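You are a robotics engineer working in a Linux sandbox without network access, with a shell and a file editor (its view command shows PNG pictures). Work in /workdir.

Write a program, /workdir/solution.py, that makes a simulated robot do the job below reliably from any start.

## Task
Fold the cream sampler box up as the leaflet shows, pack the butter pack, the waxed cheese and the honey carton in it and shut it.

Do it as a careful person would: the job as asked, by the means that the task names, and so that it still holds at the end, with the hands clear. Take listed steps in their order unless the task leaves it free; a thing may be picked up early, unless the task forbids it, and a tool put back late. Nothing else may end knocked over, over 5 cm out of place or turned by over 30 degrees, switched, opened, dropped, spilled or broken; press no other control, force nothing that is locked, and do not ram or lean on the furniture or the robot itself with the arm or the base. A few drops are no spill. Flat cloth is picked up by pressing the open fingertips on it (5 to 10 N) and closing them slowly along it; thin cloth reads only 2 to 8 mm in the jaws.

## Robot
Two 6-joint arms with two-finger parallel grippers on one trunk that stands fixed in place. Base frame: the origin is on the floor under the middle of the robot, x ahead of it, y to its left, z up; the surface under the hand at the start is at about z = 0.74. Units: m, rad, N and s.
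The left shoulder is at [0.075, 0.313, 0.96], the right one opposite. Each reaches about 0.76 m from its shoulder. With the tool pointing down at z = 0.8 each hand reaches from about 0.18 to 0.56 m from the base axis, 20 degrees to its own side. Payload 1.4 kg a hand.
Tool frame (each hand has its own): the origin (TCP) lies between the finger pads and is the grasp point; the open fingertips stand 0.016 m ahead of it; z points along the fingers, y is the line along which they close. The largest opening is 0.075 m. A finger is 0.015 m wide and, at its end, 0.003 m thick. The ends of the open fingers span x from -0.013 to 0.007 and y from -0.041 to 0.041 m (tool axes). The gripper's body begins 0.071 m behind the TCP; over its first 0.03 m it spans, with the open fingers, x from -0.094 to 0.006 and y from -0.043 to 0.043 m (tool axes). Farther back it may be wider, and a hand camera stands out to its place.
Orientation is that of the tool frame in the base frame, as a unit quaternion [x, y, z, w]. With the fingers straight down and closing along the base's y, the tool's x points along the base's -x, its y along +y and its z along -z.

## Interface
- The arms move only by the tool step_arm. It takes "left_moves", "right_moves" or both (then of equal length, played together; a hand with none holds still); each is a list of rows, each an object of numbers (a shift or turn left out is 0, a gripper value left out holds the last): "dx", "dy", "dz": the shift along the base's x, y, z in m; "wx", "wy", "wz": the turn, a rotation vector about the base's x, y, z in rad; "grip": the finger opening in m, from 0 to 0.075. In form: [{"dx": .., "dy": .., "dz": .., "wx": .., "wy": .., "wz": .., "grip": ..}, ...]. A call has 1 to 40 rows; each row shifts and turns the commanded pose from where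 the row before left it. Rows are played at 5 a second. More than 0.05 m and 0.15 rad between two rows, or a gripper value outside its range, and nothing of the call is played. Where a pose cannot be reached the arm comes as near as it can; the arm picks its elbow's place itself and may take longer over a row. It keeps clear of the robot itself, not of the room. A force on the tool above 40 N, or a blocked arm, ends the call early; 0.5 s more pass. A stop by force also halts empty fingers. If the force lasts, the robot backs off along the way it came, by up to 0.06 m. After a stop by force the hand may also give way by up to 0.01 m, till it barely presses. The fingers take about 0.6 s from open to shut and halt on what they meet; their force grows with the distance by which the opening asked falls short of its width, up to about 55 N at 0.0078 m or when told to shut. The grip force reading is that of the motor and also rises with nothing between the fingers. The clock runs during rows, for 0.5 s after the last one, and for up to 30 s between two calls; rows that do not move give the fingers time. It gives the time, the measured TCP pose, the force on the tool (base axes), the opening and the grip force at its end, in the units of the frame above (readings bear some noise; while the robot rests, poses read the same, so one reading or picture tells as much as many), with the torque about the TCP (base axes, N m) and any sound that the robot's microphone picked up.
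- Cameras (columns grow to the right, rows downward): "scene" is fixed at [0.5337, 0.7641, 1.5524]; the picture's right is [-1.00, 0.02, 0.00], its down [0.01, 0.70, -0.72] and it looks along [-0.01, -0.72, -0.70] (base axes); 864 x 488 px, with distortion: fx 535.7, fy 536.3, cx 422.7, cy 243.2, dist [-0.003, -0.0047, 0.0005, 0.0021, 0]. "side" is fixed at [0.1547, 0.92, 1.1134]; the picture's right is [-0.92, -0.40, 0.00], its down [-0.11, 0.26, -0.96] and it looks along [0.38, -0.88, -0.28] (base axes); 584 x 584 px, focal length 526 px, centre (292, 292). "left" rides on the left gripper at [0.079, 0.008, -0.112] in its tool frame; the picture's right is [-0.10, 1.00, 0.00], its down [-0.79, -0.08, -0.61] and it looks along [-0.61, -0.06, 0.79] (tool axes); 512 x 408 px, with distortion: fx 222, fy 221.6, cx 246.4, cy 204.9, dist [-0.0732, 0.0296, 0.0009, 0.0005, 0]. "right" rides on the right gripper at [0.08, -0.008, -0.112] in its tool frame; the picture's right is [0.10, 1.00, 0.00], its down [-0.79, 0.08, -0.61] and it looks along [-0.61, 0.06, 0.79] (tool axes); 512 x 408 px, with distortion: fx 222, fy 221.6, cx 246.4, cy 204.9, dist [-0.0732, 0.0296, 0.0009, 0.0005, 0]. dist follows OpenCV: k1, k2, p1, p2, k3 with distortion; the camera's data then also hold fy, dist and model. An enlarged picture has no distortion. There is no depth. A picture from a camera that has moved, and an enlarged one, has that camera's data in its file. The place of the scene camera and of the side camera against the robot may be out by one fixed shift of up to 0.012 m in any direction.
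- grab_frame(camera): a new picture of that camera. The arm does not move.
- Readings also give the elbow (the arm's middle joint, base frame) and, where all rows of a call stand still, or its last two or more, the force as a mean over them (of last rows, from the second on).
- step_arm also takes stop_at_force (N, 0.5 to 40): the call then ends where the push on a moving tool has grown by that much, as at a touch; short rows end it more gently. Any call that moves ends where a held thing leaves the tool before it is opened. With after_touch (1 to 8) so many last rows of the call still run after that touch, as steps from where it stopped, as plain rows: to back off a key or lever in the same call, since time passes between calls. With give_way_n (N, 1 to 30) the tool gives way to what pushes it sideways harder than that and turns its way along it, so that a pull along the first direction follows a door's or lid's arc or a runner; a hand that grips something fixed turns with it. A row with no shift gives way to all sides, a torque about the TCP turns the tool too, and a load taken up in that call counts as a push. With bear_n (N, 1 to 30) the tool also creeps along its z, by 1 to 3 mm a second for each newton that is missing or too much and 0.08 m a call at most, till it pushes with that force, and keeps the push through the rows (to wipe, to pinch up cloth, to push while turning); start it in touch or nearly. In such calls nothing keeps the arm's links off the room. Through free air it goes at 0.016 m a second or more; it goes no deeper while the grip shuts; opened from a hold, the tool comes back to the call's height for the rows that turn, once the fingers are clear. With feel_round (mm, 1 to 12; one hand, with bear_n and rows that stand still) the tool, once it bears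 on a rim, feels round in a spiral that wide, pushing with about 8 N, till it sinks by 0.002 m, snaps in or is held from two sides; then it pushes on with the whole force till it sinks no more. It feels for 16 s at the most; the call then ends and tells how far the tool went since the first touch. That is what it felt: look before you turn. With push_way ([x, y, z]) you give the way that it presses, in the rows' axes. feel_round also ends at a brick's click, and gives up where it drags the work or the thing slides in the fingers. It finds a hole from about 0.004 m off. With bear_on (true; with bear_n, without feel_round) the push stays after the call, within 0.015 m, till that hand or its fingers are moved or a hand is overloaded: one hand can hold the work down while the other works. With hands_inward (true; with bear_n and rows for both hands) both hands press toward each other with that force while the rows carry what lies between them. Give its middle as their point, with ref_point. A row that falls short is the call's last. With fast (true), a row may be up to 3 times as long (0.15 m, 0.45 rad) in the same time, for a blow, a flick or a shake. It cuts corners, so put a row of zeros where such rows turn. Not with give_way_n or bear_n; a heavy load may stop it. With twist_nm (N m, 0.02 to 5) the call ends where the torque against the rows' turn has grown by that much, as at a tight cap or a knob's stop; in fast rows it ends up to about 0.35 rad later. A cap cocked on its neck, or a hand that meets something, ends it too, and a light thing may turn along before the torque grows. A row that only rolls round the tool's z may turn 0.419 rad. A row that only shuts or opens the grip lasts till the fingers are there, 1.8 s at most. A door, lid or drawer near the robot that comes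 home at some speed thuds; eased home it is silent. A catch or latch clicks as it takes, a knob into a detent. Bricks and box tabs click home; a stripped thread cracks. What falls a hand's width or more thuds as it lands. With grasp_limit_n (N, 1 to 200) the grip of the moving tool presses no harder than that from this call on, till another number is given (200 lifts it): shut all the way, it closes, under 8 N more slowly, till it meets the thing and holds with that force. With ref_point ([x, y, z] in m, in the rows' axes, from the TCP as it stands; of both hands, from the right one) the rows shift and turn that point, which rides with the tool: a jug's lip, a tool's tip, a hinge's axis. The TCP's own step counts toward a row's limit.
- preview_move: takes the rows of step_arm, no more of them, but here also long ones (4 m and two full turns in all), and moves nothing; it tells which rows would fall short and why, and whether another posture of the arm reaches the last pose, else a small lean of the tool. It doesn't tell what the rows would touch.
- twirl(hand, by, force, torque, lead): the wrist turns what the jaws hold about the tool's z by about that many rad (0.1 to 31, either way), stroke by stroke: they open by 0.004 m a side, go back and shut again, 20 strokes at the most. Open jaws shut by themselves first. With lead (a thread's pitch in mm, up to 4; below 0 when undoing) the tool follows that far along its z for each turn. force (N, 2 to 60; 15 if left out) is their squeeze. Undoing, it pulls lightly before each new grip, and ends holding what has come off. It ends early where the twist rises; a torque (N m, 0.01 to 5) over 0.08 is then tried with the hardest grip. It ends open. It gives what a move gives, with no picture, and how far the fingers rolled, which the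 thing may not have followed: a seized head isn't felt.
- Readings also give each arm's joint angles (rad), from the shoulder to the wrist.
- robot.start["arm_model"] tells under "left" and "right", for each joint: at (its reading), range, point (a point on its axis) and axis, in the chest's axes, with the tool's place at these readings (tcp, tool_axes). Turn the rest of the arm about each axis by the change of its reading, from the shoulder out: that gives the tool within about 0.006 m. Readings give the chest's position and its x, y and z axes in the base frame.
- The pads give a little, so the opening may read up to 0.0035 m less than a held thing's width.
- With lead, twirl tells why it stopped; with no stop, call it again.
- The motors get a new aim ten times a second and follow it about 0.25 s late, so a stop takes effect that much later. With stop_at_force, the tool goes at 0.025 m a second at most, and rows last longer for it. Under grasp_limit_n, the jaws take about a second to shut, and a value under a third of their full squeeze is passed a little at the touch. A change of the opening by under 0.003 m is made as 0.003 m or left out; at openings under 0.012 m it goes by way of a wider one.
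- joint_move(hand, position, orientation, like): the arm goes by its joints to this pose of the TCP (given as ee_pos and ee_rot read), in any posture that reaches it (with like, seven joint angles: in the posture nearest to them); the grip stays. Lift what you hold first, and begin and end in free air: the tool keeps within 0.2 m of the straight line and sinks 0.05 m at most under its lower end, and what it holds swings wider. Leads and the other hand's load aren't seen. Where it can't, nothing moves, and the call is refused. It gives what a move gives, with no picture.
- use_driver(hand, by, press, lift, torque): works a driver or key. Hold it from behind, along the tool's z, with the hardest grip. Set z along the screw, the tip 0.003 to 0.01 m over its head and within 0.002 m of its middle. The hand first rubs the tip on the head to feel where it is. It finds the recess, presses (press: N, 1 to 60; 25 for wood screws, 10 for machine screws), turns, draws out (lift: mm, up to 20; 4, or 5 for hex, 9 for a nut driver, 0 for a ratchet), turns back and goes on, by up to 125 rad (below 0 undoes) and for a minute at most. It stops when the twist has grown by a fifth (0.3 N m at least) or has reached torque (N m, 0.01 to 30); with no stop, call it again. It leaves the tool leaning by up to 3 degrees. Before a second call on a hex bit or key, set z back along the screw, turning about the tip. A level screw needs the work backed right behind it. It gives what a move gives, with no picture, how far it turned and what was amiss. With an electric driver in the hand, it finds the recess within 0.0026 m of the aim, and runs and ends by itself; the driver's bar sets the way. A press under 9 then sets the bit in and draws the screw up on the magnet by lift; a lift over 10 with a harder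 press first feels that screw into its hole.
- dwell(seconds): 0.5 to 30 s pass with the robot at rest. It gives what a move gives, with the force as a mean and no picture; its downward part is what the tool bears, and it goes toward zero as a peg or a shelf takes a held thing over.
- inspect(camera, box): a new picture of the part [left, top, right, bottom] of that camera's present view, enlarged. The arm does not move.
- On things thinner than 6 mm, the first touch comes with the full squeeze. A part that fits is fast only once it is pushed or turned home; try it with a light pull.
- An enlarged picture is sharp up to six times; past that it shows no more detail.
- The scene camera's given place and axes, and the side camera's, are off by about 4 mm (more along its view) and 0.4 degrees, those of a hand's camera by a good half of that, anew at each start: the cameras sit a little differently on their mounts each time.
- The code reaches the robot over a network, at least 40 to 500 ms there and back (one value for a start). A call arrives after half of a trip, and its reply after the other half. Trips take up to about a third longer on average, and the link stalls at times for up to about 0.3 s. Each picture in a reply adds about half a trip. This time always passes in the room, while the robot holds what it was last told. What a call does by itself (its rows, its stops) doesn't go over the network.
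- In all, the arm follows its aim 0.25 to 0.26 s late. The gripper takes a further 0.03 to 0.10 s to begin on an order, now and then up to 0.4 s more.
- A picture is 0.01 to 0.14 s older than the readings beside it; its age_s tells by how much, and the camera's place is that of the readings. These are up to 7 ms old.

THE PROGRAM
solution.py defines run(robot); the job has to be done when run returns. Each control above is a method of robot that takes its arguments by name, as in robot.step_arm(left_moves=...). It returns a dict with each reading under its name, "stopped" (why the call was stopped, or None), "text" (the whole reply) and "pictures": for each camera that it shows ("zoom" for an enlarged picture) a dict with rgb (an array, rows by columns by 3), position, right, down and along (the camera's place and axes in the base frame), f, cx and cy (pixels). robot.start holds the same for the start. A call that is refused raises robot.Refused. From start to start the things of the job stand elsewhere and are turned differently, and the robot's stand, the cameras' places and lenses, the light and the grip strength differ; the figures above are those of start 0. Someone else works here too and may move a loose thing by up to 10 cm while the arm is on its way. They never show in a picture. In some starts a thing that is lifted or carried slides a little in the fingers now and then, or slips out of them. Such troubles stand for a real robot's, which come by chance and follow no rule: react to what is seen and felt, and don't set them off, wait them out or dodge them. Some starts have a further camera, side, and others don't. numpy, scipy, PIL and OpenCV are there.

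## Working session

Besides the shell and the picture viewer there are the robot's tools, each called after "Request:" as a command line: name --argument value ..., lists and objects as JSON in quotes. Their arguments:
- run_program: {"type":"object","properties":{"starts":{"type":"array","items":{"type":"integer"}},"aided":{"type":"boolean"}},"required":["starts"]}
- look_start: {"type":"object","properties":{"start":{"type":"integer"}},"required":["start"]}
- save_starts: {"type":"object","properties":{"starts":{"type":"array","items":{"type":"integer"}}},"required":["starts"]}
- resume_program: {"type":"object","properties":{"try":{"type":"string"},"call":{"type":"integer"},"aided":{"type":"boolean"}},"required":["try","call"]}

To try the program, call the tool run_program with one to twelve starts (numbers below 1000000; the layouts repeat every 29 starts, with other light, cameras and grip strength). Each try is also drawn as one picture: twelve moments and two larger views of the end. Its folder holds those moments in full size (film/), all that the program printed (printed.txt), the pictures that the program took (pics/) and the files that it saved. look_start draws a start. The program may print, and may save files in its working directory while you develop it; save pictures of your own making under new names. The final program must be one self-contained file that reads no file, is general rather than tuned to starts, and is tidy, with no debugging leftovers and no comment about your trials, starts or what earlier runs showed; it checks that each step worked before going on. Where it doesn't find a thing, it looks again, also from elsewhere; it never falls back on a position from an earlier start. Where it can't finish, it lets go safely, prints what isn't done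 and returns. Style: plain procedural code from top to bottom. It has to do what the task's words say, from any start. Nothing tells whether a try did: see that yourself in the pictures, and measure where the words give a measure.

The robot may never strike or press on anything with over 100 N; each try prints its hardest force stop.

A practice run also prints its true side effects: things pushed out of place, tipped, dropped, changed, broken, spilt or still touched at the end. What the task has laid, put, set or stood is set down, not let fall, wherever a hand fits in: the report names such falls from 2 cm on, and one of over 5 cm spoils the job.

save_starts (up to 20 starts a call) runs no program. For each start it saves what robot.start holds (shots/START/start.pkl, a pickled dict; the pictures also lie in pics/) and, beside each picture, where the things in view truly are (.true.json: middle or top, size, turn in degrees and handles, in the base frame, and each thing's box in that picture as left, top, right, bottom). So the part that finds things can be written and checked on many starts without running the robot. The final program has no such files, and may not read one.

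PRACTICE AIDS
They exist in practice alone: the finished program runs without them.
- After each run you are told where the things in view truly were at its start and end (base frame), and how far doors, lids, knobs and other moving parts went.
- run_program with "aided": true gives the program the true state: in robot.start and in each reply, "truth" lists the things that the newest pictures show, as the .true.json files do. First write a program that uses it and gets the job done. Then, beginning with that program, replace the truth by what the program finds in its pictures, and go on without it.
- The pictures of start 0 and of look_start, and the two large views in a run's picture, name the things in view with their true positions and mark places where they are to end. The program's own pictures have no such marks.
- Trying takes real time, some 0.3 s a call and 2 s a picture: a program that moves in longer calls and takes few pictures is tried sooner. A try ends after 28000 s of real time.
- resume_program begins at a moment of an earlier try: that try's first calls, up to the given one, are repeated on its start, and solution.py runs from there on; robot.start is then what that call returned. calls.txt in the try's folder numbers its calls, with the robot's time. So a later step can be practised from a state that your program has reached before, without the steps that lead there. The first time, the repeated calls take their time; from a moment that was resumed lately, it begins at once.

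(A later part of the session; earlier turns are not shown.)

View /workdir/w/a.png

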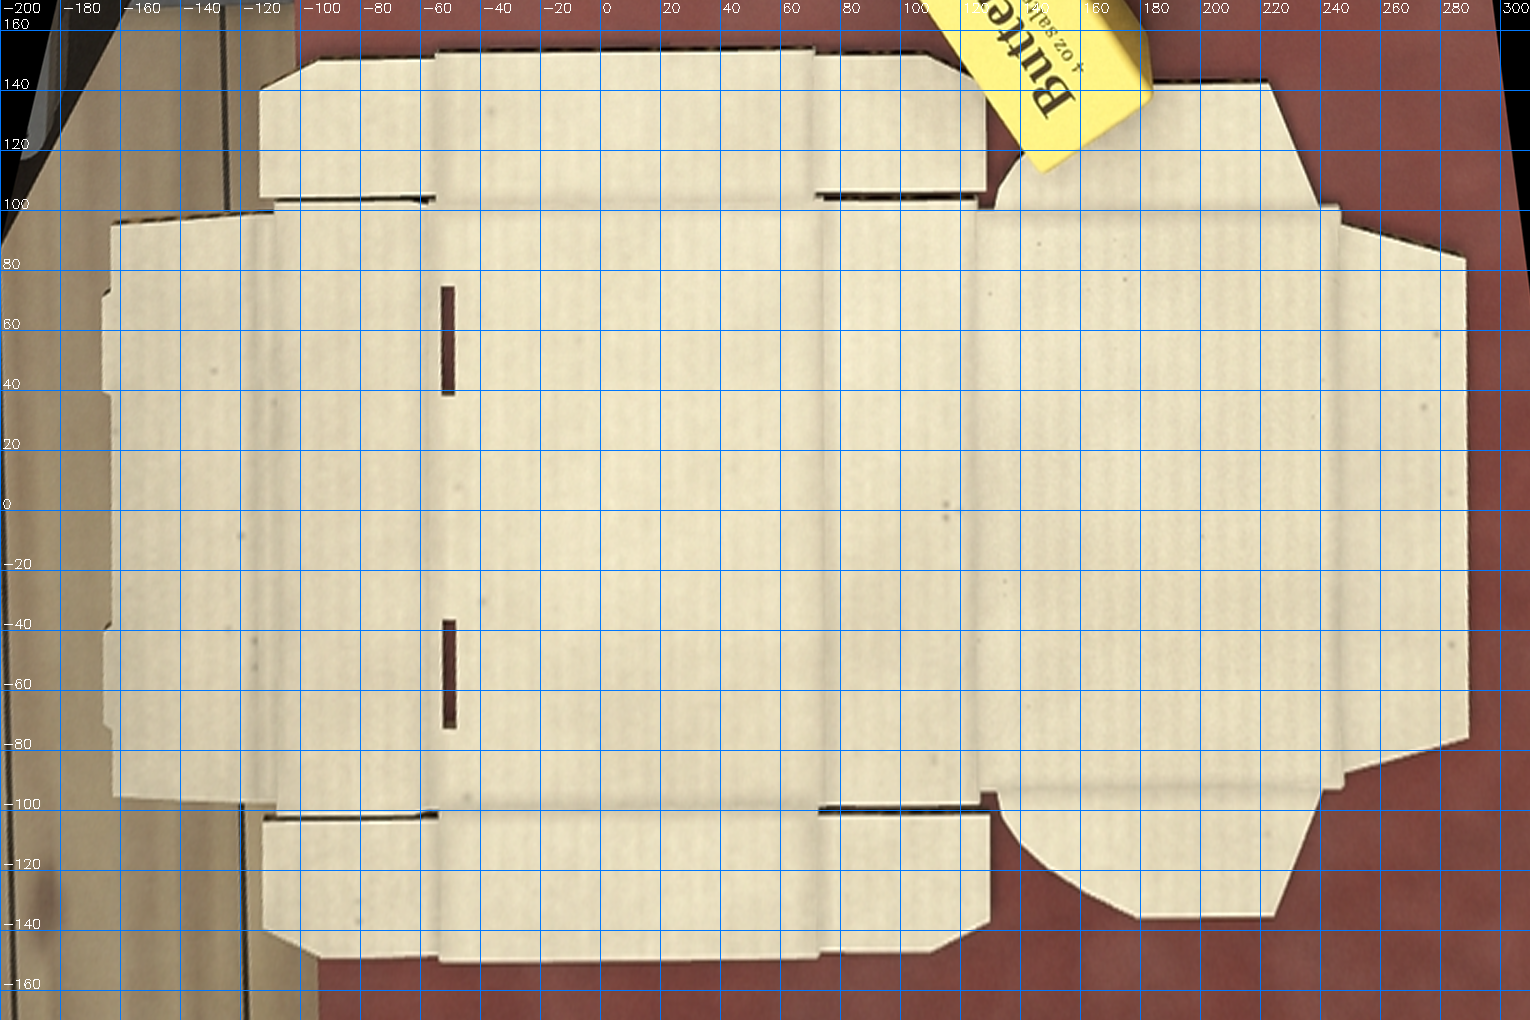

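```bash
cd /workdir
cat > w/kin.py << 'EOF'
import numpy as np, pickle
from scipy.spatial.transform import Rotation as Rot
from scipy.optimize import least_squares
S=pickle.load(open('/workdir/shots/0/start.pkl','rb'))
M=S['arm_model']; CH=np.array([0,0,.96])
J=[0,1,3,4,5,6]
def fk(h,q,full=False):
    m=M[h]; R=np.eye(3); t=np.zeros(3); pts=[]
    for k,j in enumerate(J):
        p=np.array(m['point'][j]); a=np.array(m['axis'][j]); a=a/np.linalg.norm(a)
        pts.append(R@p+t+CH)
        r=Rot.from_rotvec(a*(q[k]-m['at'][j])).as_matrix()
        t=t+R@(p-r@p); R=R@r
    T=R@np.array(m['tcp'])+t+CH; RR=R@np.array(m['tool_axes']).T
    return (T,RR,pts) if full else (T,RR)
def ik(h,p,R,q0=None):
    m=M[h]; lo=np.array([m['range'][j][0] for j in J]); hi=np.array([m['range'][j][1] for j in J])
    if q0 is None:
        q0=np.array([0,.4,1.45,1.2,1.57,0.]); a=np.arctan2(p[1]-(.3 if h=='left' else -.3),p[0]-.06); q0[0]=a*(-1 if h=='left' else 1)
    def f(q):
        T,RR=fk(h,q); return np.r_[(T-p)*10,Rot.from_matrix(RR@R.T).as_rotvec()]
    s=least_squares(f,np.clip(q0,lo+1e-3,hi-1e-3),bounds=(lo,hi))
    return s.x,np.linalg.norm(s.fun),np.min(np.minimum(s.x-lo,hi-s.x))
DOWN=np.diag([-1.,1,-1])
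def rz(d): return Rot.from_euler('z',d,degrees=True).as_matrix()
def rx(d): return Rot.from_euler('x',d,degrees=True).as_matrix()
def ry(d): return Rot.from_euler('y',d,degrees=True).as_matrix()
if __name__=='__main__':
    np.set_printoptions(precision=4,suppress=True,linewidth=200)
    for h in ('left','right'):
        T,R,p=fk(h,[0,0,np.pi/2,0,np.pi/2,0],True); print(h,T,'\n',R,'\n',np.array(p))
    for x in (.2,.3,.4,.5,.55,.6,.65):
        print(x,[ (round(ik('right',np.array([x,y,.76]),DOWN)[1],2),round(ik('right',np.array([x,y,.76]),DOWN)[2],2)) for y in (-.45,-.3,-.15,0,.1,.2)])
    for z in (.8,.85,.9,.95,1.0):
      print(z,[ (float(round(ik('right',np.array([x,0,z]),DOWN)[1],2)),float(round(ik('right',np.array([x,0,z]),DOWN)[2],2))) for x in (.2,.3,.4,.45,.5)])
EOF
python3 w/kin.py | sed 's/np.float64//g'
```

```text
left [0.5653 0.3    1.24  ] 
 [[-0.      0.0002  1.    ]
 [-0.0001  1.     -0.0002]
 [-1.     -0.0001 -0.    ]] 
 [[0.06   0.3    0.9191]
 [0.08   0.3    0.96  ]
 [0.08   0.3    1.224 ]
 [0.325  0.2999 1.284 ]
 [0.3989 0.3    1.3236]
 [0.4343 0.3    1.2839]]
right [ 0.5654 -0.3     1.24  ] 
 [[ 0.     -0.0001  1.    ]
 [ 0.0001  1.      0.0001]
 [-1.      0.0001  0.    ]] 
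 [[ 0.06   -0.3     0.9191]
 [ 0.08   -0.3     0.96  ]
 [ 0.08   -0.3     1.224 ]
 [ 0.325  -0.3     1.284 ]
 [ 0.399  -0.3     1.3236]
 [ 0.4343 -0.3     1.2839]]
0.2 [((0.0), (0.56)), ((0.0), (0.34)), ((0.0), (0.56)), ((0.0), (0.98)), ((0.0), (0.74)), ((0.0), (0.21))]
0.3 [((0.0), (0.93)), ((0.0), (0.76)), ((0.0), (0.93)), ((0.0), (0.82)), ((0.0), (0.55)), ((0.15), (0.21))]
0.4 [((0.0), (0.82)), ((0.0), (0.9)), ((0.0), (0.82)), ((0.0), (0.56)), ((0.08), (0.19)), ((0.36), (0.21))]
0.5 [((0.0), (0.46)), ((0.0), (0.58)), ((0.0), (0.46)), ((0.13), (0.21)), ((0.35), (0.21)), ((0.62), (0.21))]
0.55 [((0.08), (0.19)), ((0.0), (0.18)), ((0.08), (0.19)), ((0.3), (0.21)), ((0.5), (0.21)), ((0.77), (0.21))]
0.6 [((0.26), (0.21)), ((0.19), (0.21)), ((0.26), (0.21)), ((0.46), (0.21)), ((0.67), (0.21)), ((0.94), (0.21))]
0.65 [((0.44), (0.21)), ((0.38), (0.21)), ((0.44), (0.21)), ((0.64), (0.21)), ((0.84), (0.21)), ((1.13), (0.21))]
0.8 [(0.0, 0.84), (0.0, 0.7), (0.0, 0.45), (0.0, 0.15), (0.15, 0.18)]
0.85 [(0.0, 0.66), (0.0, 0.54), (0.0, 0.29), (0.03, 0.0), (0.19, 0.12)]
0.9 [(0.0, 0.48), (0.0, 0.37), (0.0, 0.09), (0.1, 0.0), (0.25, 0.08)]
0.95 [(0.0, 0.29), (0.0, 0.18), (0.07, 0.0), (0.18, 0.0), (0.33, 0.05)]
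1.0 [(0.0, 0.09), (0.03, 0.0), (0.18, 0.0), (0.29, 0.0), (0.42, 0.04)]
```

```bash
cd /workdir; cat > solution.py << 'EOF'
import numpy as np, cv2, pickle, os, sys, time
from scipy.spatial.transform import Rotation as Rot
def show(r,h='right'):
    print(r['time'],r['stopped'],r[h+'_ee_pos'],np.round(np.degrees((Rot.from_quat(r[h+'_ee_rot'])*Rot.from_quat([0,1,0,0]).inv()).as_rotvec()),1),r[h+'_contact_force'],r[h+'_width'],list(r['pictures']))
def run(robot):
    print(os.getcwd(),os.listdir('.'),sys.path, os.path.exists('/workdir/w/kin.py'))
    show(robot.start)
    t=time.time()
    r=robot.step_arm(right_moves=[{}]); show(r); print(r['text']); print(r.keys())
    r=robot.step_arm(right_moves=[{}]); show(r)
    for k in range(3):
        r=robot.step_arm(right_moves=[{'dz':-.02}]*2); show(r)
    for k in range(4):
        r=robot.step_arm(right_moves=[{'dx':.003}]); show(r)
    for k in range(4):
        r=robot.step_arm(right_moves=[{'dx':-.003}]); show(r)
    r=robot.step_arm(right_moves=[{'dx':.02,'dy':.02,'grip':0}]*4); show(r)
    r=robot.dwell(seconds=2); show(r)
    print(robot.preview_move(right_moves=[{'dx':.3}])['text'])
    r=robot.step_arm(right_moves=[{'dz':-.01}]*12,stop_at_force=8); show(r); print(r['text'])
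    r=robot.step_arm(right_moves=[{}]*2); show(r)
    for k in range(5):
        r=robot.step_arm(right_moves=[{'dz':-.003},{},{}]); show(r)
    r=robot.grab_frame(camera='right'); print(r.keys())
    r=robot.inspect(camera='side',box=[250,250,450,450])
    for k in range(3):
        r=robot.step_arm(right_moves=[{'dy':-.01},{},{}]); show(r); print(r['truth'][0] if 'truth' in r else None)
    for k in range(7):
        r=robot.step_arm(right_moves=[{'dz':.004},{},{}]); show(r)
    print(time.time()-t)
EOF
```

```text
(no output)
```

Request:
run_program --starts '[0]' --aided true

```text
start 0: the program ran to its end; ended at 38 s after 35 calls; force stops 0; side effects: none; picture: runs/003_start0/film.png
truly, at the start (base frame, m): cream sampler box middle [0.39, 0.058, 0.741], turned -91.0 degrees; butter pack middle [0.53, 0.231, 0.756], turned 123.0 degrees; cream sampler box inside top [0.392, 0.058, 0.743], turned -91.0 degrees; waxed cheese middle [0.478, 0.353, 0.756], turned -108.0 degrees; honey carton middle [0.494, -0.32, 0.756], turned 81.0 degrees; cream sampler box right front ear middle [0.295, -0.067, 0.741], turned to -0.0 degrees (shut 90.0, open 0.0); cream sampler box right side middle [0.387, -0.069, 0.741], turned to 0.0 degrees (shut 90.0, open 0.0); cream sampler box front wall middle [0.298, 0.06, 0.741], turned to -0.0 degrees (shut 90.0, open 0.0); cream sampler box wall top middle [0.269, 0.061, 0.741], turned to -0.0 degrees (shut 90.0, open 0.0); cream sampler box right back ear middle [0.479, -0.07, 0.741], turned to 0.0 degrees (shut 90.0, open 0.0); cream sampler box inner wall middle [0.241, 0.061, 0.741], turned to -0.0 degrees (shut 90.0, open 0.0); cream sampler box back wall middle [0.482, 0.056, 0.741],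 turned to -0.0 degrees (shut 90.0, open 0.0); cream sampler box right lid wing middle [0.57, -0.061, 0.741], turned to 0.0 degrees (shut 90.0, open 0.0); cream sampler box left front ear middle [0.3, 0.187, 0.741], turned to -0.0 degrees (shut 90.0, open 0.0); cream sampler box left side middle [0.393, 0.185, 0.741], turned to 0.0 degrees (shut 90.0, open 0.0); cream sampler box lid middle [0.569, 0.055, 0.741], turned to -0.0 degrees (shut 90.0, open 0.0)
truly, at the end (base frame, m): cream sampler box middle [0.391, 0.048, 0.741], turned -91.0 degrees; butter pack middle [0.53, 0.231, 0.756], turned 123.0 degrees; cream sampler box inside top [0.393, 0.048, 0.743], turned -91.0 degrees; waxed cheese middle [0.478, 0.353, 0.756], turned -108.0 degrees; honey carton middle [0.494, -0.32, 0.756], turned 81.0 degrees; cream sampler box right side middle [0.389, -0.079, 0.742], turned to 0.0 degrees (shut 90.0, open 0.0); cream sampler box right back ear middle [0.481, -0.08, 0.742], turned to 0.0 degrees (shut 90.0, open 0.0); cream sampler box right front ear middle [0.297, -0.078, 0.742], turned to -0.0 degrees (shut 90.0, open 0.0); cream sampler box back wall middle [0.484, 0.047, 0.741], turned to 0.0 degrees (shut 90.0, open 0.0); cream sampler box front wall middle [0.299, 0.049, 0.742], turned to 0.0 degrees (shut 90.0, open 0.0); cream sampler box wall top middle [0.27, 0.05, 0.742], turned to -0.0 degrees (shut 90.0, open 0.0); cream sampler box right lid wing middle [0.572, -0.07, 0.742], turned to 0.0 degrees (shut 90.0, open 0.0); cream sampler box inner wall middle [0.242, 0.05, 0.741], turned to -0.0 degrees (shut 90.0, open 0.0); cream sampler box lid middle [0.571, 0.046, 0.742], turned to -0.0 degrees (shut 90.0, open 0.0); cream sampler box left side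 middle [0.393, 0.175, 0.742], turned to 0.0 degrees (shut 90.0, open 0.0); cream sampler box left back ear middle [0.485, 0.174, 0.742], turned to 0.1 degrees (shut 90.0, open 0.0)
truly, parts that move: cream sampler box right front ear turns from 90 (shut) to 0 (open) degrees: -0 at the start, -0 to -0 on the way, -0 at the end; cream sampler box right side turns from 90 (shut) to 0 (open) degrees: 0 at the start, 0 to 0 on the way, 0 at the end; cream sampler box front wall turns from 90 (shut) to 0 (open) degrees: -0 at the start, -0 to -0 on the way, 0 at the end; cream sampler box wall top turns from 90 (shut) to 0 (open) degrees: -0 at the start, -0 to -0 on the way, -0 at the end; cream sampler box right back ear turns from 90 (shut) to 0 (open) degrees: 0 at the start, 0 to 0 on the way, 0 at the end; cream sampler box inner wall turns from 90 (shut) to 0 (open) degrees: -0 at the start, -0 to -0 on the way, -0 at the end; cream sampler box back wall turns from 90 (shut) to 0 (open) degrees: -0 at the start, -0 to -0 on the way, 0 at the end; cream sampler box right lid wing turns from 90 (shut) to 0 (open) degrees: 0 at the start, 0 to 0 on the way, 0 at the end
.075
left_finger_force: 0.0
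left_joint angles: [-0.721, 0.066, 0.0, 1.632, 1.431, 1.583, -0.721]
left_elbow: [0.088, 0.3252, 1.223]
right_ee_pos: [0.4029, -0.0015, 0.7609]
right_ee_rot: [-0.003, 1.0, 0.002, -0.001]
right_contact_force: [1.6, 1.3, 2.5]
right_wrist_torque: [-0.08, 0.02, -0.04]
right_width: 0.0
right_finger_force: 37.4
right_joint angles: [0.656, 1.068, 0.0, 1.089, 0.983, 1.567, 0.653]
right_elbow: [0.2589, -0.1471, 1.0871]
right joints allow a turn about the tool's z of: [1.396, -2.793]
chest position: [-0.0001, 0.0001, 0.9601]
chest axes: [[1.0, 0.0, 0.0], [0.0, 1.0, 0.0], [0.0, 0.0, 1.0]]
stopped in row 10 (right hand): the force on the tool changed by as much as was asked; the commanded pose now lies on the row's line, as far along as the tool got
20.3 None [0.4024, -0.0013, 0.7609] [0.2 0.1 0.3] [-0.7, -0.7, 0.3] 0.0 []
21.5 None [0.4026, -0.0013, 0.7607] [0.2 0.1 0.3] [0.0, 0.8, 1.5] 0.0 []
22.6 None [0.4026, -0.0012, 0.7605] [0.2 0.1 0.3] [-1.1, 0.6, 2.1] 0.0 []
23.8 None [0.4027, -0.0014, 0.7605] [0.2 0.1 0.3] [-2.1, -1.8, 2.3] 0.0 []
25.0 None [0.4026, -0.0013, 0.7603] [0.2 0.1 0.3] [-2.4, -1.0, 4.8] 0.0 []
26.2 None [0.4028, -0.0015, 0.7601] [0.2 0.1 0.3] [-2.0, -2.0, 5.1] 0.0 []
dict_keys(['stopped', 'text', 'taken', 'truth', 'pictures'])
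27.8 None [0.4037, -0.0029, 0.7599] [ 1.5 -0.1  0.3] [0.9, 2.4, 5.1] 0.0 []
{'name': 'cream sampler box', 'centre': [0.39, 0.058, 0.741], 'size': [0.203, 0.133, 0.003], 'yaw': -91.0, 'tilt': 0, 'foot_top_z': [0.74, 0.743]}
28.9 None [0.4038, -0.0041, 0.7598] [ 3.1 -0.2  0.5] [0.8, 2.9, 5.3] 0.0 []
{'name': 'cream sampler box', 'centre': [0.39, 0.058, 0.741], 'size': [0.203, 0.133, 0.003], 'yaw': -91.0, 'tilt': 0, 'foot_top_z': [0.74, 0.743]}
30.2 None [0.4059, -0.0124, 0.7595] [ 4.1 -0.6  0.3] [-0.6, 1.7, 4.6] 0.0 []
{'name': 'cream sampler box', 'centre': [0.391, 0.052, 0.741], 'size': [0.203, 0.133, 0.003], 'yaw': -91.0, 'tilt': 0, 'foot_top_z': [0.74, 0.743]}
31.4 None [0.4062, -0.0139, 0.7599] [ 3.9 -0.6  0.2] [2.1, 2.3, 3.1] 0.0 []
32.5 None [0.4058, -0.0152, 0.7601] [ 3.6 -0.6  0.2] [-0.3, 2.4, 1.8] 0.0 []
33.7 None [0.4054, -0.0189, 0.7605] [ 2.5 -0.5  0.2] [-0.1, 2.3, 0.5] 0.0 []
34.9 None [0.4035, -0.0253, 0.7608] [ 1.  -0.1  0. ] [0.1, 2.3, 0.3] 0.0 []
36.0 None [0.4022, -0.0286, 0.7614] [0.5 0.5 0. ] [0.2, 1.0, -0.5] 0.0 []
37.2 None [0.401, -0.0296, 0.7634] [0.3 0.7 0. ] [1.1, -0.2, -0.5] 0.0 []
38.4 None [0.401, -0.0293, 0.7683] [0.5 0.6 0. ] [1.0, 0.3, -0.1] 0.0 []
18.65252423286438
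```

```bash
cd /workdir; d=$(ls -d runs/* | tail -1); cat $d/printed.txt; ls $d $d/pics; head -5 $d/calls.txt
```

```text
0.0 None [0.323, -0.0812, 0.9504] [0.2 0.2 0.2] [-0.1, -0.6, 0.2] 0.075 ['scene', 'right', 'left', 'side']
0.8 None [0.323, -0.0811, 0.9504] [0.2 0.2 0.2] [0.9, -0.3, -0.5] 0.075 []
time: 0.8
left_ee_pos: [0.2336, 0.4933, 1.0111]
left_ee_rot: [0.0, 1.0, 0.008, 0.001]
left_contact_force: [0.5, -0.5, 0.7]
left_mean force: [-0.07, -0.18, 0.03]
left_wrist_torque: [0.02, -0.01, 0.02]
left_width: 0.075
left_finger_force: 0.1
left_joint angles: [-0.721, 0.066, 0.0, 1.634, 1.431, 1.583, -0.721]
left_elbow: [0.088, 0.3252, 1.223]
right_ee_pos: [0.323, -0.0811, 0.9504]
right_ee_rot: [-0.002, 1.0, 0.002, -0.002]
right_contact_force: [0.9, -0.3, -0.5]
right_mean force: [-0.16, -0.13, 0.12]
right_wrist_torque: [-0.02, -0.01, -0.02]
right_width: 0.075
right_finger_force: 0.1
right_joint angles: [0.618, 0.41, 0.0, 1.447, 1.285, 1.566, 0.614]
right_elbow: [0.1618, -0.2267, 1.202]
right joints allow a turn about the tool's z of: [1.396, -2.793]
chest position: [-0.0001, 0.0001, 0.9601]
chest axes: [[1.0, 0.0, 0.0], [0.0, 1.0, 0.0], [0.0, 0.0, 1.0]]
dict_keys(['stopped', 'text', 'time', 'left_ee_pos', 'left_ee_rot', 'left_contact_force', 'left_mean force', 'left_wrist_torque', 'left_width', 'left_finger_force', 'left_joint angles', 'left_elbow', 'right_ee_pos', 'right_ee_rot', 'right_contact_force', 'right_mean force', 'right_wrist_torque', 'right_width', 'right_finger_force', 'right_joint angles', 'right_elbow', "right joints allow a turn about the tool's z of", 'chest position', 'chest axes', 'truth', 'pictures'])
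1.6 None [0.323, -0.0811, 0.9504] [0.2 0.2 0.2] [0.3, -0.2, -0.3] 0.075 []
2.5 None [0.3233, -0.0801, 0.9123] [ 0.5 -0.1  0.2] [0.3, 0.3, 2.0] 0.075 []
3.5 None [0.3223, -0.08, 0.872] [ 0.5 -0.1  0.2] [1.1, 1.1, 1.1] 0.075 []
4.5 None [0.3229, -0.0798, 0.8325] [0.5 0.  0.1] [0.2, 0.3, 0.9] 0.075 []
5.3 None [0.3243, -0.0806, 0.8305] [0.2 0.2 0.1] [-3.2, -1.9, 0.6] 0.075 []
6.0 None [0.328, -0.0803, 0.8305] [0.3 0.1 0.1] [-2.0, -1.7, -1.1] 0.075 []
6.8 None [0.3311, -0.0807, 0.8302] [0.3 0.  0.1] [-2.5, -0.5, 0.2] 0.075 []
7.6 None [0.3341, -0.0806, 0.8306] [0.3 0.  0.1] [-0.6, -1.4, -0.1] 0.075 []
8.3 None [0.3334, -0.0806, 0.8306] [0.3 0.  0.1] [0.9, 2.1, -0.7] 0.075 []
9.1 None [0.3289, -0.0815, 0.8284] [0.  0.6 0.2] [2.0, 1.0, 0.1] 0.075 []
9.9 None [0.327, -0.082, 0.829] [0.  0.6 0.3] [0.4, 0.1, -0.4] 0.075 []
10.7 None [0.3219, -0.0819, 0.8293] [-0.1  0.6  0.3] [-0.8, -0.8, -0.9] 0.075 []
12.2 None [0.4029, -0.0028, 0.8345] [ 0.3 -0.1  0.3] [-6.7, -5.1, -0.1] 0.0 []
14.8 None [0.4032, -0.0024, 0.8347] [ 0.5 -0.2  0.5] [-2.3, -2.5, -0.6] 0.0 []
right hand would fall short: row 1 (row 1: joint 4 at its end (1 is at the shoulder); short by 0.256 m and 0.0 rad; no clear posture reaches the last pose from here)
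19.3 stopped in row 10 (right hand): the force on the tool changed by as much as was asked; the commanded pose now lies on the row's line, as far along as the tool got [0.4029, -0.0015, 0.7609] [0.2 0.1 0.3] [1.6, 1.3, 2.5] 0.0 []
time: 19.3
left_ee_pos: [0.2336, 0.4933, 1.0111]
left_ee_rot: [0.0, 1.0, 0.008, 0.001]
left_contact_force: [-0.2, 0.7, -0.9]
left_wrist_torque: [0.0, 0.0, 0.02]
left_width: 0.075
left_finger_force: 0.0
left_joint angles: [-0.721, 0.066, 0.0, 1.632, 1.431, 1.583, -0.721]
left_elbow: [0.088, 0.3252, 1.223]
right_ee_pos: [0.4029, -0.0015, 0.7609]
right_ee_rot: [-0.003, 1.0, 0.002, -0.001]
right_contact_force: [1.6, 1.3, 2.5]
right_wrist_torque: [-0.08, 0.02, -0.04]
right_width: 0.0
right_finger_force: 37.4
right_joint angles: [0.656, 1.068, 0.0, 1.089, 0.983, 1.567, 0.653]
right_elbow: [0.2589, -0.1471, 1.0871]
right joints allow a turn about the tool's z of: [1.396, -2.793]
chest position: [-0.0001, 0.0001, 0.9601]
chest axes: [[1.0, 0.0, 0.0], [0.0, 1.0, 0.0], [0.0, 0.0, 1.0]]
stopped in row 10 (right hand): the force on the tool changed by as much as was asked; the commanded pose now lies on the row's line, as far along as the tool got
20.3 None [0.4024, -0.0013, 0.7609] [0.2 0.1 0.3] [-0.7, -0.7, 0.3] 0.0 []
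21.5 None [0.4026, -0.0013, 0.7607] [0.2 0.1 0.3] [0.0, 0.8, 1.5] 0.0 []
22.6 None [0.4026, -0.0012, 0.7605] [0.2 0.1 0.3] [-1.1, 0.6, 2.1] 0.0 []
23.8 None [0.4027, -0.0014, 0.7605] [0.2 0.1 0.3] [-2.1, -1.8, 2.3] 0.0 []
25.0 None [0.4026, -0.0013, 0.7603] [0.2 0.1 0.3] [-2.4, -1.0, 4.8] 0.0 []
26.2 None [0.4028, -0.0015, 0.7601] [0.2 0.1 0.3] [-2.0, -2.0, 5.1] 0.0 []
dict_keys(['stopped', 'text', 'taken', 'truth', 'pictures'])
27.8 None [0.4037, -0.0029, 0.7599] [ 1.5 -0.1  0.3] [0.9, 2.4, 5.1] 0.0 []
{'name': 'cream sampler box', 'centre': [0.39, 0.058, 0.741], 'size': [0.203, 0.133, 0.003], 'yaw': -91.0, 'tilt': 0, 'foot_top_z': [0.74, 0.743]}
28.9 None [0.4038, -0.0041, 0.7598] [ 3.1 -0.2  0.5] [0.8, 2.9, 5.3] 0.0 []
{'name': 'cream sampler box', 'centre': [0.39, 0.058, 0.741], 'size': [0.203, 0.133, 0.003], 'yaw': -91.0, 'tilt': 0, 'foot_top_z': [0.74, 0.743]}
30.2 None [0.4059, -0.0124, 0.7595] [ 4.1 -0.6  0.3] [-0.6, 1.7, 4.6] 0.0 []
{'name': 'cream sampler box', 'centre': [0.391, 0.052, 0.741], 'size': [0.203, 0.133, 0.003], 'yaw': -91.0, 'tilt': 0, 'foot_top_z': [0.74, 0.743]}
31.4 None [0.4062, -0.0139, 0.7599] [ 3.9 -0.6  0.2] [2.1, 2.3, 3.1] 0.0 []
32.5 None [0.4058, -0.0152, 0.7601] [ 3.6 -0.6  0.2] [-0.3, 2.4, 1.8] 0.0 []
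33.7 None [0.4054, -0.0189, 0.7605] [ 2.5 -0.5  0.2] [-0.1, 2.3, 0.5] 0.0 []
34.9 None [0.4035, -0.0253, 0.7608] [ 1.  -0.1  0. ] [0.1, 2.3, 0.3] 0.0 []
36.0 None [0.4022, -0.0286, 0.7614] [0.5 0.5 0. ] [0.2, 1.0, -0.5] 0.0 []
37.2 None [0.401, -0.0296, 0.7634] [0.3 0.7 0. ] [1.1, -0.2, -0.5] 0.0 []
38.4 None [0.401, -0.0293, 0.7683] [0.5 0.6 0. ] [1.0, 0.3, -0.1] 0.0 []
18.65252423286438
runs/003_start0:
calls.txt
film
film.png
pics
printed.txt
solution.py

runs/003_start0/pics:
000_left.json
000_left.png
000_right.json
000_right.png
000_scene.json
000_scene.png
000_side.json
000_side.png
028_right.json
028_right.png
029_zoom.json
029_zoom.png
1 0.8 s step_arm
2 1.6 s step_arm
3 2.5 s step_arm
4 3.5 s step_arm
5 4.5 s step_arm
```

```bash
cd /workdir
cat > w/lib.py << 'EOF'
import numpy as np, pickle, os, glob, cv2
from scipy.spatial.transform import Rotation as Rot
np.set_printoptions(precision=1,suppress=True,linewidth=220)
H=('left','right')
DOWN=np.diag([-1.,1,-1])
TIP=np.array([-.003,0,.016])
def rz(d): return Rot.from_euler('z',d,degrees=True).as_matrix()
def rx(d): return Rot.from_euler('x',d,degrees=True).as_matrix()
def ry(d): return Rot.from_euler('y',d,degrees=True).as_matrix()
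SH={'right side':'Rs','left side':'Ls','right front ear':'Rfe','left front ear':'Lfe','right back ear':'Rbe','left back ear':'Lbe','front wall':'fw','wall top':'wt','inner wall':'iw','back wall':'bw','lid':'lid','right lid wing':'Rw','left lid wing':'Lw','lid flap':'fl'}
class X:
    def __init__(s,robot,state=None):
        s.rb=robot; s.r=robot.start; s.n=0; s.f=open('log.txt','w'); s.states={}
        s.cmd={h:[np.array(s.r[h+'_ee_pos']),Rot.from_quat(s.r[h+'_ee_rot']).as_matrix(),s.r[h+'_width']] for h in H} if 'left_ee_pos' in s.r else None
        s.truth=s.r.get('truth')
        if state:
            s.n=state[1]; s.cmd,s.r=pickle.load(open(glob.glob(f'/workdir/runs/{state[0]:03d}_*/states.pkl')[0],'rb'))[state[1]]
            s.truth=s.r.get('truth')
    def log(s,*a): print(*a,file=s.f,flush=True)
    def done(s,r):
        s.n+=1
        if 'left_ee_pos' in r: s.r={k:v for k,v in r.items() if k!='pictures'}
        if 'truth' in r: s.truth=r['truth']
        s.states[s.n]=({h:[np.array(x) for x in s.cmd[h]] for h in H},s.r); pickle.dump(s.states,open('states.pkl','wb'))
        return r
    def pose(s,h): return np.array(s.r[h+'_ee_pos']),Rot.from_quat(s.r[h+'_ee_rot']).as_matrix()
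    def tip(s,h,off=TIP): p,R=s.pose(h); return p+R@off
    def ctip(s,h,off=TIP): return s.cmd[h][0]+s.cmd[h][1]@off
    def box(s):
        t=[t for t in s.truth if t['name']=='cream sampler box'][0]
        return np.array([t['centre'][0],t['centre'][1],.74]),rz(t['yaw']+90)
    def ang(s): return {SH[t['name'][18:]]:t['now'] for t in s.truth if 'now' in t}
    def setframe(s): s.c,s.B=s.box()
    def W(s,u,v,z): return s.c+s.B@np.array([u,v,z])/1000
    def L(s,p): return s.B.T@(p-s.c)*1000
    def go(s,left=None,right=None,v=.03,w=.13,**kw):
        """each: list of (tip position, R, grip[, offset]) way points; equal number for both hands"""
        W={h:(x if isinstance(x,list) else [x]) for h,x in zip(H,(left,right)) if x is not None}
        rows={h:[] for h in W}; poses={h:[] for h in W}
        cur={h:list(s.cmd[h]) for h in W}
        for k in range(len(next(iter(W.values())))):
            n=1; seg={}
            for h in W:
                p,R,g=W[h][k][:3]; off=W[h][k][3] if len(W[h][k])>3 else TIP
                p0,R0,g0=cur[h]; R=R0 if R is None else R; g=g0 if g is None else g
                t0=p0+R0@off; p=t0 if p is None else p
                rv=Rot.from_matrix(R@R0.T).as_rotvec(); seg[h]=(t0,p,R0,rv,g0,g,off)
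                n=max(n,int(np.ceil(np.linalg.norm(p-t0)/v)),int(np.ceil(np.linalg.norm(rv)/w)))
            for h in W:
                t0,p,R0,rv,g0,g,off=seg[h]
                for i in range(1,n+1):
                    R=Rot.from_rotvec(rv*i/n).as_matrix()@R0; q=t0+(p-t0)*i/n-R@off; d=q-cur[h][0]
                    gg=float(g0+(g-g0)*i/n)
                    rows[h].append(dict(dx=float(d[0]),dy=float(d[1]),dz=float(d[2]),wx=float(rv[0]/n),wy=float(rv[1]/n),wz=float(rv[2]/n),grip=min(max(gg,0),.075)))
                    cur[h]=[q,R,gg]; poses[h].append(cur[h])
        N=len(next(iter(rows.values())))
        for a in range(0,N,40):
            r=s.rb.step_arm(**{h+'_moves':rows[h][a:a+40] for h in rows},**kw)
            for h in rows: s.cmd[h]=list(poses[h][min(a+40,N)-1])
            if r['stopped']:
                s.log('  STOP',r['stopped'])
                for h in rows:
                    p=np.array(r[h+'_ee_pos']); P=np.array([x[0] for x in poses[h]]); i=np.argmin(np.linalg.norm(P-p,axis=1))
                    d=np.array([rows[h][i][k] for k in ('dx','dy','dz')]); d/=np.linalg.norm(d)+1e-9
                    s.cmd[h]=[P[i]+d*((p-P[i])@d),poses[h][i][1],poses[h][i][2]]
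            for k in r:
                if 'sound' in k or 'short' in k or 'reach' in k: s.log('  *',k,r[k])
            s.done(r)
            if r['stopped']: break
        return r
    def fix(s,**t):
        """one correction so that the read tip comes to the target"""
        return s.go(**{h:(s.ctip(h)+p-s.tip(h),None,None) for h,p in t.items()})
    def st(s,tag,hands=H,keys=None):
        c,B=s.box(); o=f'{s.n} {tag}: box{s.L(c)[:2]} {np.degrees(np.arctan2((s.B.T@B)[1,0],(s.B.T@B)[0,0])):.0f}'
        t=[t for t in s.truth if t['name']=='cream sampler box'][0]
        if t['tilt']: o+=f" tilt{t['tilt']}"
        for h in hands:
            o+=f" {h[0].upper()} tip{s.L(s.tip(h))} err{s.L(s.ctip(h))-s.L(s.tip(h))} F{s.B.T@np.array(s.r[h+'_contact_force'])} w{s.r[h+'_width']*1000:.0f}"
        s.log(o,' '.join(f'{k}={v:.0f}' for k,v in s.ang().items() if abs(v)>.5 and (keys is None or k in keys)))
    def pic(s,cam): return s.done(s.rb.grab_frame(camera=cam))['pictures'][cam]
    def zoom(s,cam,P,r=.15):
        c=s.rb.start['pictures'][cam] if cam in s.rb.start.get('pictures',{}) and 'dist' in s.rb.start['pictures'].get('left',{}) else None
        if c is None:
            st=glob.glob(os.getcwd())[0].split('start')[1].split('_')[0]
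            c=pickle.load(open(f'/workdir/shots/{st}/start.pkl','rb'))['pictures'][cam]
        d=P-c['position']; z=d@c['along']; x=c['f']*(d@c['right'])/z+c['cx']; y=c['f']*(d@c['down'])/z+c['cy']; k=c['f']*r/z
        h,w=c['rgb'].shape[:2]; ky=k*h/w
        return s.done(s.rb.inspect(camera=cam,box=[int(max(x-k,0)),int(max(y-ky,0)),int(min(x+k,w)),int(min(y+ky,h))]))['pictures']['zoom']
EOF
cat > w/show.py << 'EOF'
import sys,glob,cv2,numpy as np,os
d=sorted(glob.glob('/workdir/runs/*'))[-1] if len(sys.argv)<2 or sys.argv[1]=='-' else glob.glob(f'/workdir/runs/{int(sys.argv[1]):03d}_*')[0]
print(d)
if os.path.exists(d+'/log.txt'): print(open(d+'/log.txt').read())
fs=[f for f in sorted(glob.glob(d+'/pics/*.png')) if not os.path.basename(f).startswith('000')]
if len(sys.argv)>2: fs=[f for f in fs if int(os.path.basename(f).split('_')[0]) in map(int,sys.argv[2:])]
if fs:
    Hh=400 if len(fs)<=6 else 300; rows=[[]]; Wd=1600
    for f in fs:
        im=cv2.imread(f); im=cv2.resize(im,(int(im.shape[1]*Hh/im.shape[0]),Hh),interpolation=cv2.INTER_AREA); cv2.putText(im,os.path.basename(f)[:-4],(3,15),0,.5,(0,255,0),2)
        if sum(i.shape[1] for i in rows[-1])+im.shape[1]>Wd: rows.append([])
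        rows[-1].append(im)
    rows=[np.hstack(r) for r in rows]; Wd=max(r.shape[1] for r in rows)
    cv2.imwrite('/workdir/w/a.png',np.vstack([np.pad(r,((0,0),(0,Wd-r.shape[1]),(0,0))) for r in rows]))
EOF
cat > solution.py << 'EOF'
import sys; sys.path.insert(0,'/workdir/w')
from lib import *
def run(robot):
    x=X(robot); x.setframe(); W=x.W; B=x.B
    RL=B@rx(-15)@DOWN; RR=B@rx(12)@DOWN
    x.go(left=(W(0,20,120),RL,0),right=(W(0,-170,60),RR,0)); x.st('above')
    x.go(left=(W(0,20,15),RL,0),right=(W(0,-165,15),RR,0)); x.st('near')
    x.go(left=(W(0,20,-22),RL,0),right=(W(0,-165,-4),RR,0),v=.01); x.st('down')
    x.pic('right'); x.zoom('scene',W(0,-120,20),.12)
    for v in (-158,-150,-142,-135):
        x.go(right=(W(0,v,-3),RR,0),v=.005); x.st(f'push{v}',['right'])
    for v,z in ((-135,4),(-135,10),(-130,16),(-125,25),(-120,35),(-110,42),(-100,44),(-90,44),(-80,40)):
        x.go(right=(W(0,v,z),RR,0),v=.005); x.st(f'lift{v},{z}',['right'])
    x.zoom('scene',W(0,-120,20),.12)
    x.go(right=(W(0,-160,44),RR,0),v=.01); x.st('back')
    x.done(robot.dwell(seconds=5)); x.st('wait')
    x.zoom('side',W(0,-60,20),.15)
EOF
```

```text
(no output)
```

Request:
run_program --starts '[0]' --aided true

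```text
start 0: the program ran to its end; ended at 29 s after 22 calls; force stops 0; side effects: sampler is still touched; picture: runs/004_start0/film.png
truly, at the start (base frame, m): cream sampler box middle [0.39, 0.058, 0.741], turned -91.0 degrees; butter pack middle [0.53, 0.231, 0.756], turned 123.0 degrees; cream sampler box inside top [0.392, 0.058, 0.743], turned -91.0 degrees; waxed cheese middle [0.478, 0.353, 0.756], turned -108.0 degrees; honey carton middle [0.494, -0.32, 0.756], turned 81.0 degrees; cream sampler box right front ear middle [0.295, -0.067, 0.741], turned to -0.0 degrees (shut 90.0, open 0.0); cream sampler box right side middle [0.387, -0.069, 0.741], turned to 0.0 degrees (shut 90.0, open 0.0); cream sampler box front wall middle [0.298, 0.06, 0.741], turned to -0.0 degrees (shut 90.0, open 0.0); cream sampler box wall top middle [0.269, 0.061, 0.741], turned to -0.0 degrees (shut 90.0, open 0.0); cream sampler box right back ear middle [0.479, -0.07, 0.741], turned to 0.0 degrees (shut 90.0, open 0.0); cream sampler box inner wall middle [0.241, 0.061, 0.741], turned to -0.0 degrees (shut 90.0, open 0.0); cream sampler box back wall middle [0.482, 0.056, 0.741], turned to -0.0 degrees (shut 90.0, open 0.0); cream sampler box right lid wing middle [0.57, -0.061, 0.741], turned to 0.0 degrees (shut 90.0, open 0.0); cream sampler box left front ear middle [0.3, 0.187, 0.741], turned to -0.0 degrees (shut 90.0, open 0.0); cream sampler box left side middle [0.393, 0.185, 0.741], turned to 0.0 degrees (shut 90.0, open 0.0); cream sampler box lid middle [0.569, 0.055, 0.741], turned to -0.0 degrees (shut 90.0, open 0.0)
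truly, at the end (base frame, m): cream sampler box middle [0.39, 0.058, 0.741], turned -91.0 degrees; butter pack middle [0.53, 0.231, 0.756], turned 123.0 degrees; cream sampler box inside top [0.392, 0.058, 0.743], turned -91.0 degrees; waxed cheese middle [0.478, 0.353, 0.756], turned -108.0 degrees; honey carton middle [0.494, -0.32, 0.756], turned 81.0 degrees; cream sampler box right side middle [0.388, -0.069, 0.741], turned to 0.0 degrees (shut 90.0, open 0.0); cream sampler box left side middle [0.393, 0.185, 0.741], turned to 0.0 degrees (shut 90.0, open 0.0); cream sampler box front wall middle [0.298, 0.06, 0.741], turned to -0.0 degrees (shut 90.0, open 0.0); cream sampler box back wall middle [0.482, 0.056, 0.741], turned to 0.0 degrees (shut 90.0, open 0.0); cream sampler box right front ear middle [0.295, -0.067, 0.742], turned to 0.0 degrees (shut 90.0, open 0.0); cream sampler box right back ear middle [0.479, -0.071, 0.742], turned to 0.0 degrees (shut 90.0, open 0.0); cream sampler box wall top middle [0.269, 0.061, 0.742], turned to -0.0 degrees (shut 90.0, open 0.0); cream sampler box left back ear middle [0.484, 0.183, 0.741], turned to 0.0 degrees (shut 90.0, open 0.0); cream sampler box left front ear middle [0.3, 0.187, 0.742], turned to 0.0 degrees (shut 90.0, open 0.0); cream sampler box inner wall middle [0.241, 0.061, 0.742], turned to -0.0 degrees (shut 90.0, open 0.0); cream sampler box lid middle [0.569, 0.055, 0.742], turned to -0.0 degrees (shut 90.0, open 0.0)
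truly, parts that move: cream sampler box right front ear turns from 90 (shut) to 0 (open) degrees: -0 at the start, -0 to -0 on the way, 0 at the end; cream sampler box right side turns from 90 (shut) to 0 (open) degrees: 0 at the start, 0 to 0.1 on the way, 0 at the end; cream sampler box front wall turns from 90 (shut) to 0 (open) degrees: -0 at the start, -0 to -0 on the way, -0 at the end; cream sampler box wall top turns from 90 (shut) to 0 (open) degrees: -0 at the start, -0 to -0 on the way, -0 at the end; cream sampler box right back ear turns from 90 (shut) to 0 (open) degrees: 0 at the start, 0 to 0 on the way, 0 at the end; cream sampler box inner wall turns from 90 (shut) to 0 (open) degrees: -0 at the start, -0 to -0 on the way, -0 at the end; cream sampler box back wall turns from 90 (shut) to 0 (open) degrees: -0 at the start, -0 to -0 on the way, 0 at the end; cream sampler box right lid wing turns from 90 (shut) to 0 (open) degrees: 0 at the start, 0 to 0 on the way, 0 at the end
```

```bash
cd /workdir; python3 w/show.py
```

```text
/workdir/runs/004_start0
1 above: box[0. 0.] -0 L tip[ -0.4  22.5 120.6] err[ 0.4 -2.5 -0.6] F[-2.4  1.1  0.3] w0 R tip[   0.5 -168.6   61. ] err[-0.5 -1.4 -1. ] F[-1.   0.6  0.5] w0 
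2 near: box[0. 0.] -0 L tip[ 2.9 22.5 16.9] err[-2.9 -2.5 -1.9] F[-2.2 -0.3  0.7] w0 R tip[   2.7 -164.9   17.9] err[-2.7 -0.1 -2.9] F[-0.5  0.4  1. ] w0 
3 down: box[0. 0.] -0 L tip[ 1.3 21.3  4.1] err[ -1.3  -1.3 -26.1] F[-2.8  2.2 12. ] w0 R tip[   2.1 -165.2   -0. ] err[-2.1  0.2 -4. ] F[-1.8 -1.3  2.8] w0 
6 push-158: box[0. 0.] -0 R tip[   1.4 -158.2    0.7] err[-1.4  0.2 -3.7] F[-1.1 -0.2  0.7] w0 
7 push-150: box[0. 0.] -0 R tip[   1.  -153.8    0.3] err[-1.   3.8 -3.3] F[-1.7 -0.4  0.8] w0 
8 push-142: box[0. 0.] -0 R tip[   0.2 -148.4    0.3] err[-0.2  6.4 -3.3] F[-1.4 -3.9  2.4] w0 
9 push-135: box[0. 0.] -0 R tip[   0.2 -148.1    0.2] err[-0.2 13.1 -3.2] F[-1.4 -3.3  2.3] w0 
10 lift-135,4: box[0. 0.] -0 R tip[   0.3 -147.9    1.2] err[-0.3 12.9  2.8] F[ 0.  -2.4  0.2] w0 
11 lift-135,10: box[0. 0.] -0 R tip[  -1.6 -145.5    4.1] err[ 1.6 10.5  5.9] F[ 1.9 -0.5 -1. ] w0 
12 lift-130,16: box[0. 0.] -0 R tip[   0.  -134.1   10.9] err[-0.   4.1  5.1] F[ 0.4 -0.8  0.5] w0 
13 lift-125,25: box[0. 0.] -0 R tip[  -0.8 -128.8   20.5] err[0.8 3.8 4.5] F[-0.2  0.3 -1.2] w0 
14 lift-120,35: box[0. 0.] -0 R tip[   0.1 -124.1   31.4] err[-0.1  4.1  3.6] F[-1.4 -1.6 -0.3] w0 
15 lift-110,42: box[0. 0.] -0 R tip[  -0.2 -112.9   39.3] err[0.2 2.9 2.7] F[-0.7 -0.7 -0.7] w0 
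16 lift-100,44: box[0. 0.] -0 R tip[   0.7 -101.1   45.2] err[-0.7  1.1 -1.2] F[-1.9 -0.6  0.6] w0 
17 lift-90,44: box[0. 0.] -0 R tip[ -0.2 -90.7  45.5] err[ 0.2  0.7 -1.5] F[-4.6 -2.4  0.8] w0 
18 lift-80,40: box[0. 0.] -0 R tip[  1.  -80.3  41.3] err[-1.   0.3 -1.3] F[-3.2 -2.3  0.1] w0 
20 back: box[0. 0.] -0 L tip[ 1.4 21.2  4.2] err[ -1.4  -1.2 -26.2] F[-2.1  3.3 12.4] w0 R tip[  -0.6 -159.8   41.9] err[ 0.6 -0.2  2.1] F[ 2.2  1.2 -0.8] w0 
21 wait: box[0. 0.] -0 L tip[ 1.4 21.1  4.2] err[ -1.4  -1.1 -26.2] F[-2.9  3.1 11.7] w0 R tip[  -0.7 -160.    41.7] err[ 0.7 -0.   2.3] F[ 1.4  1.1 -0.4] w0 
```

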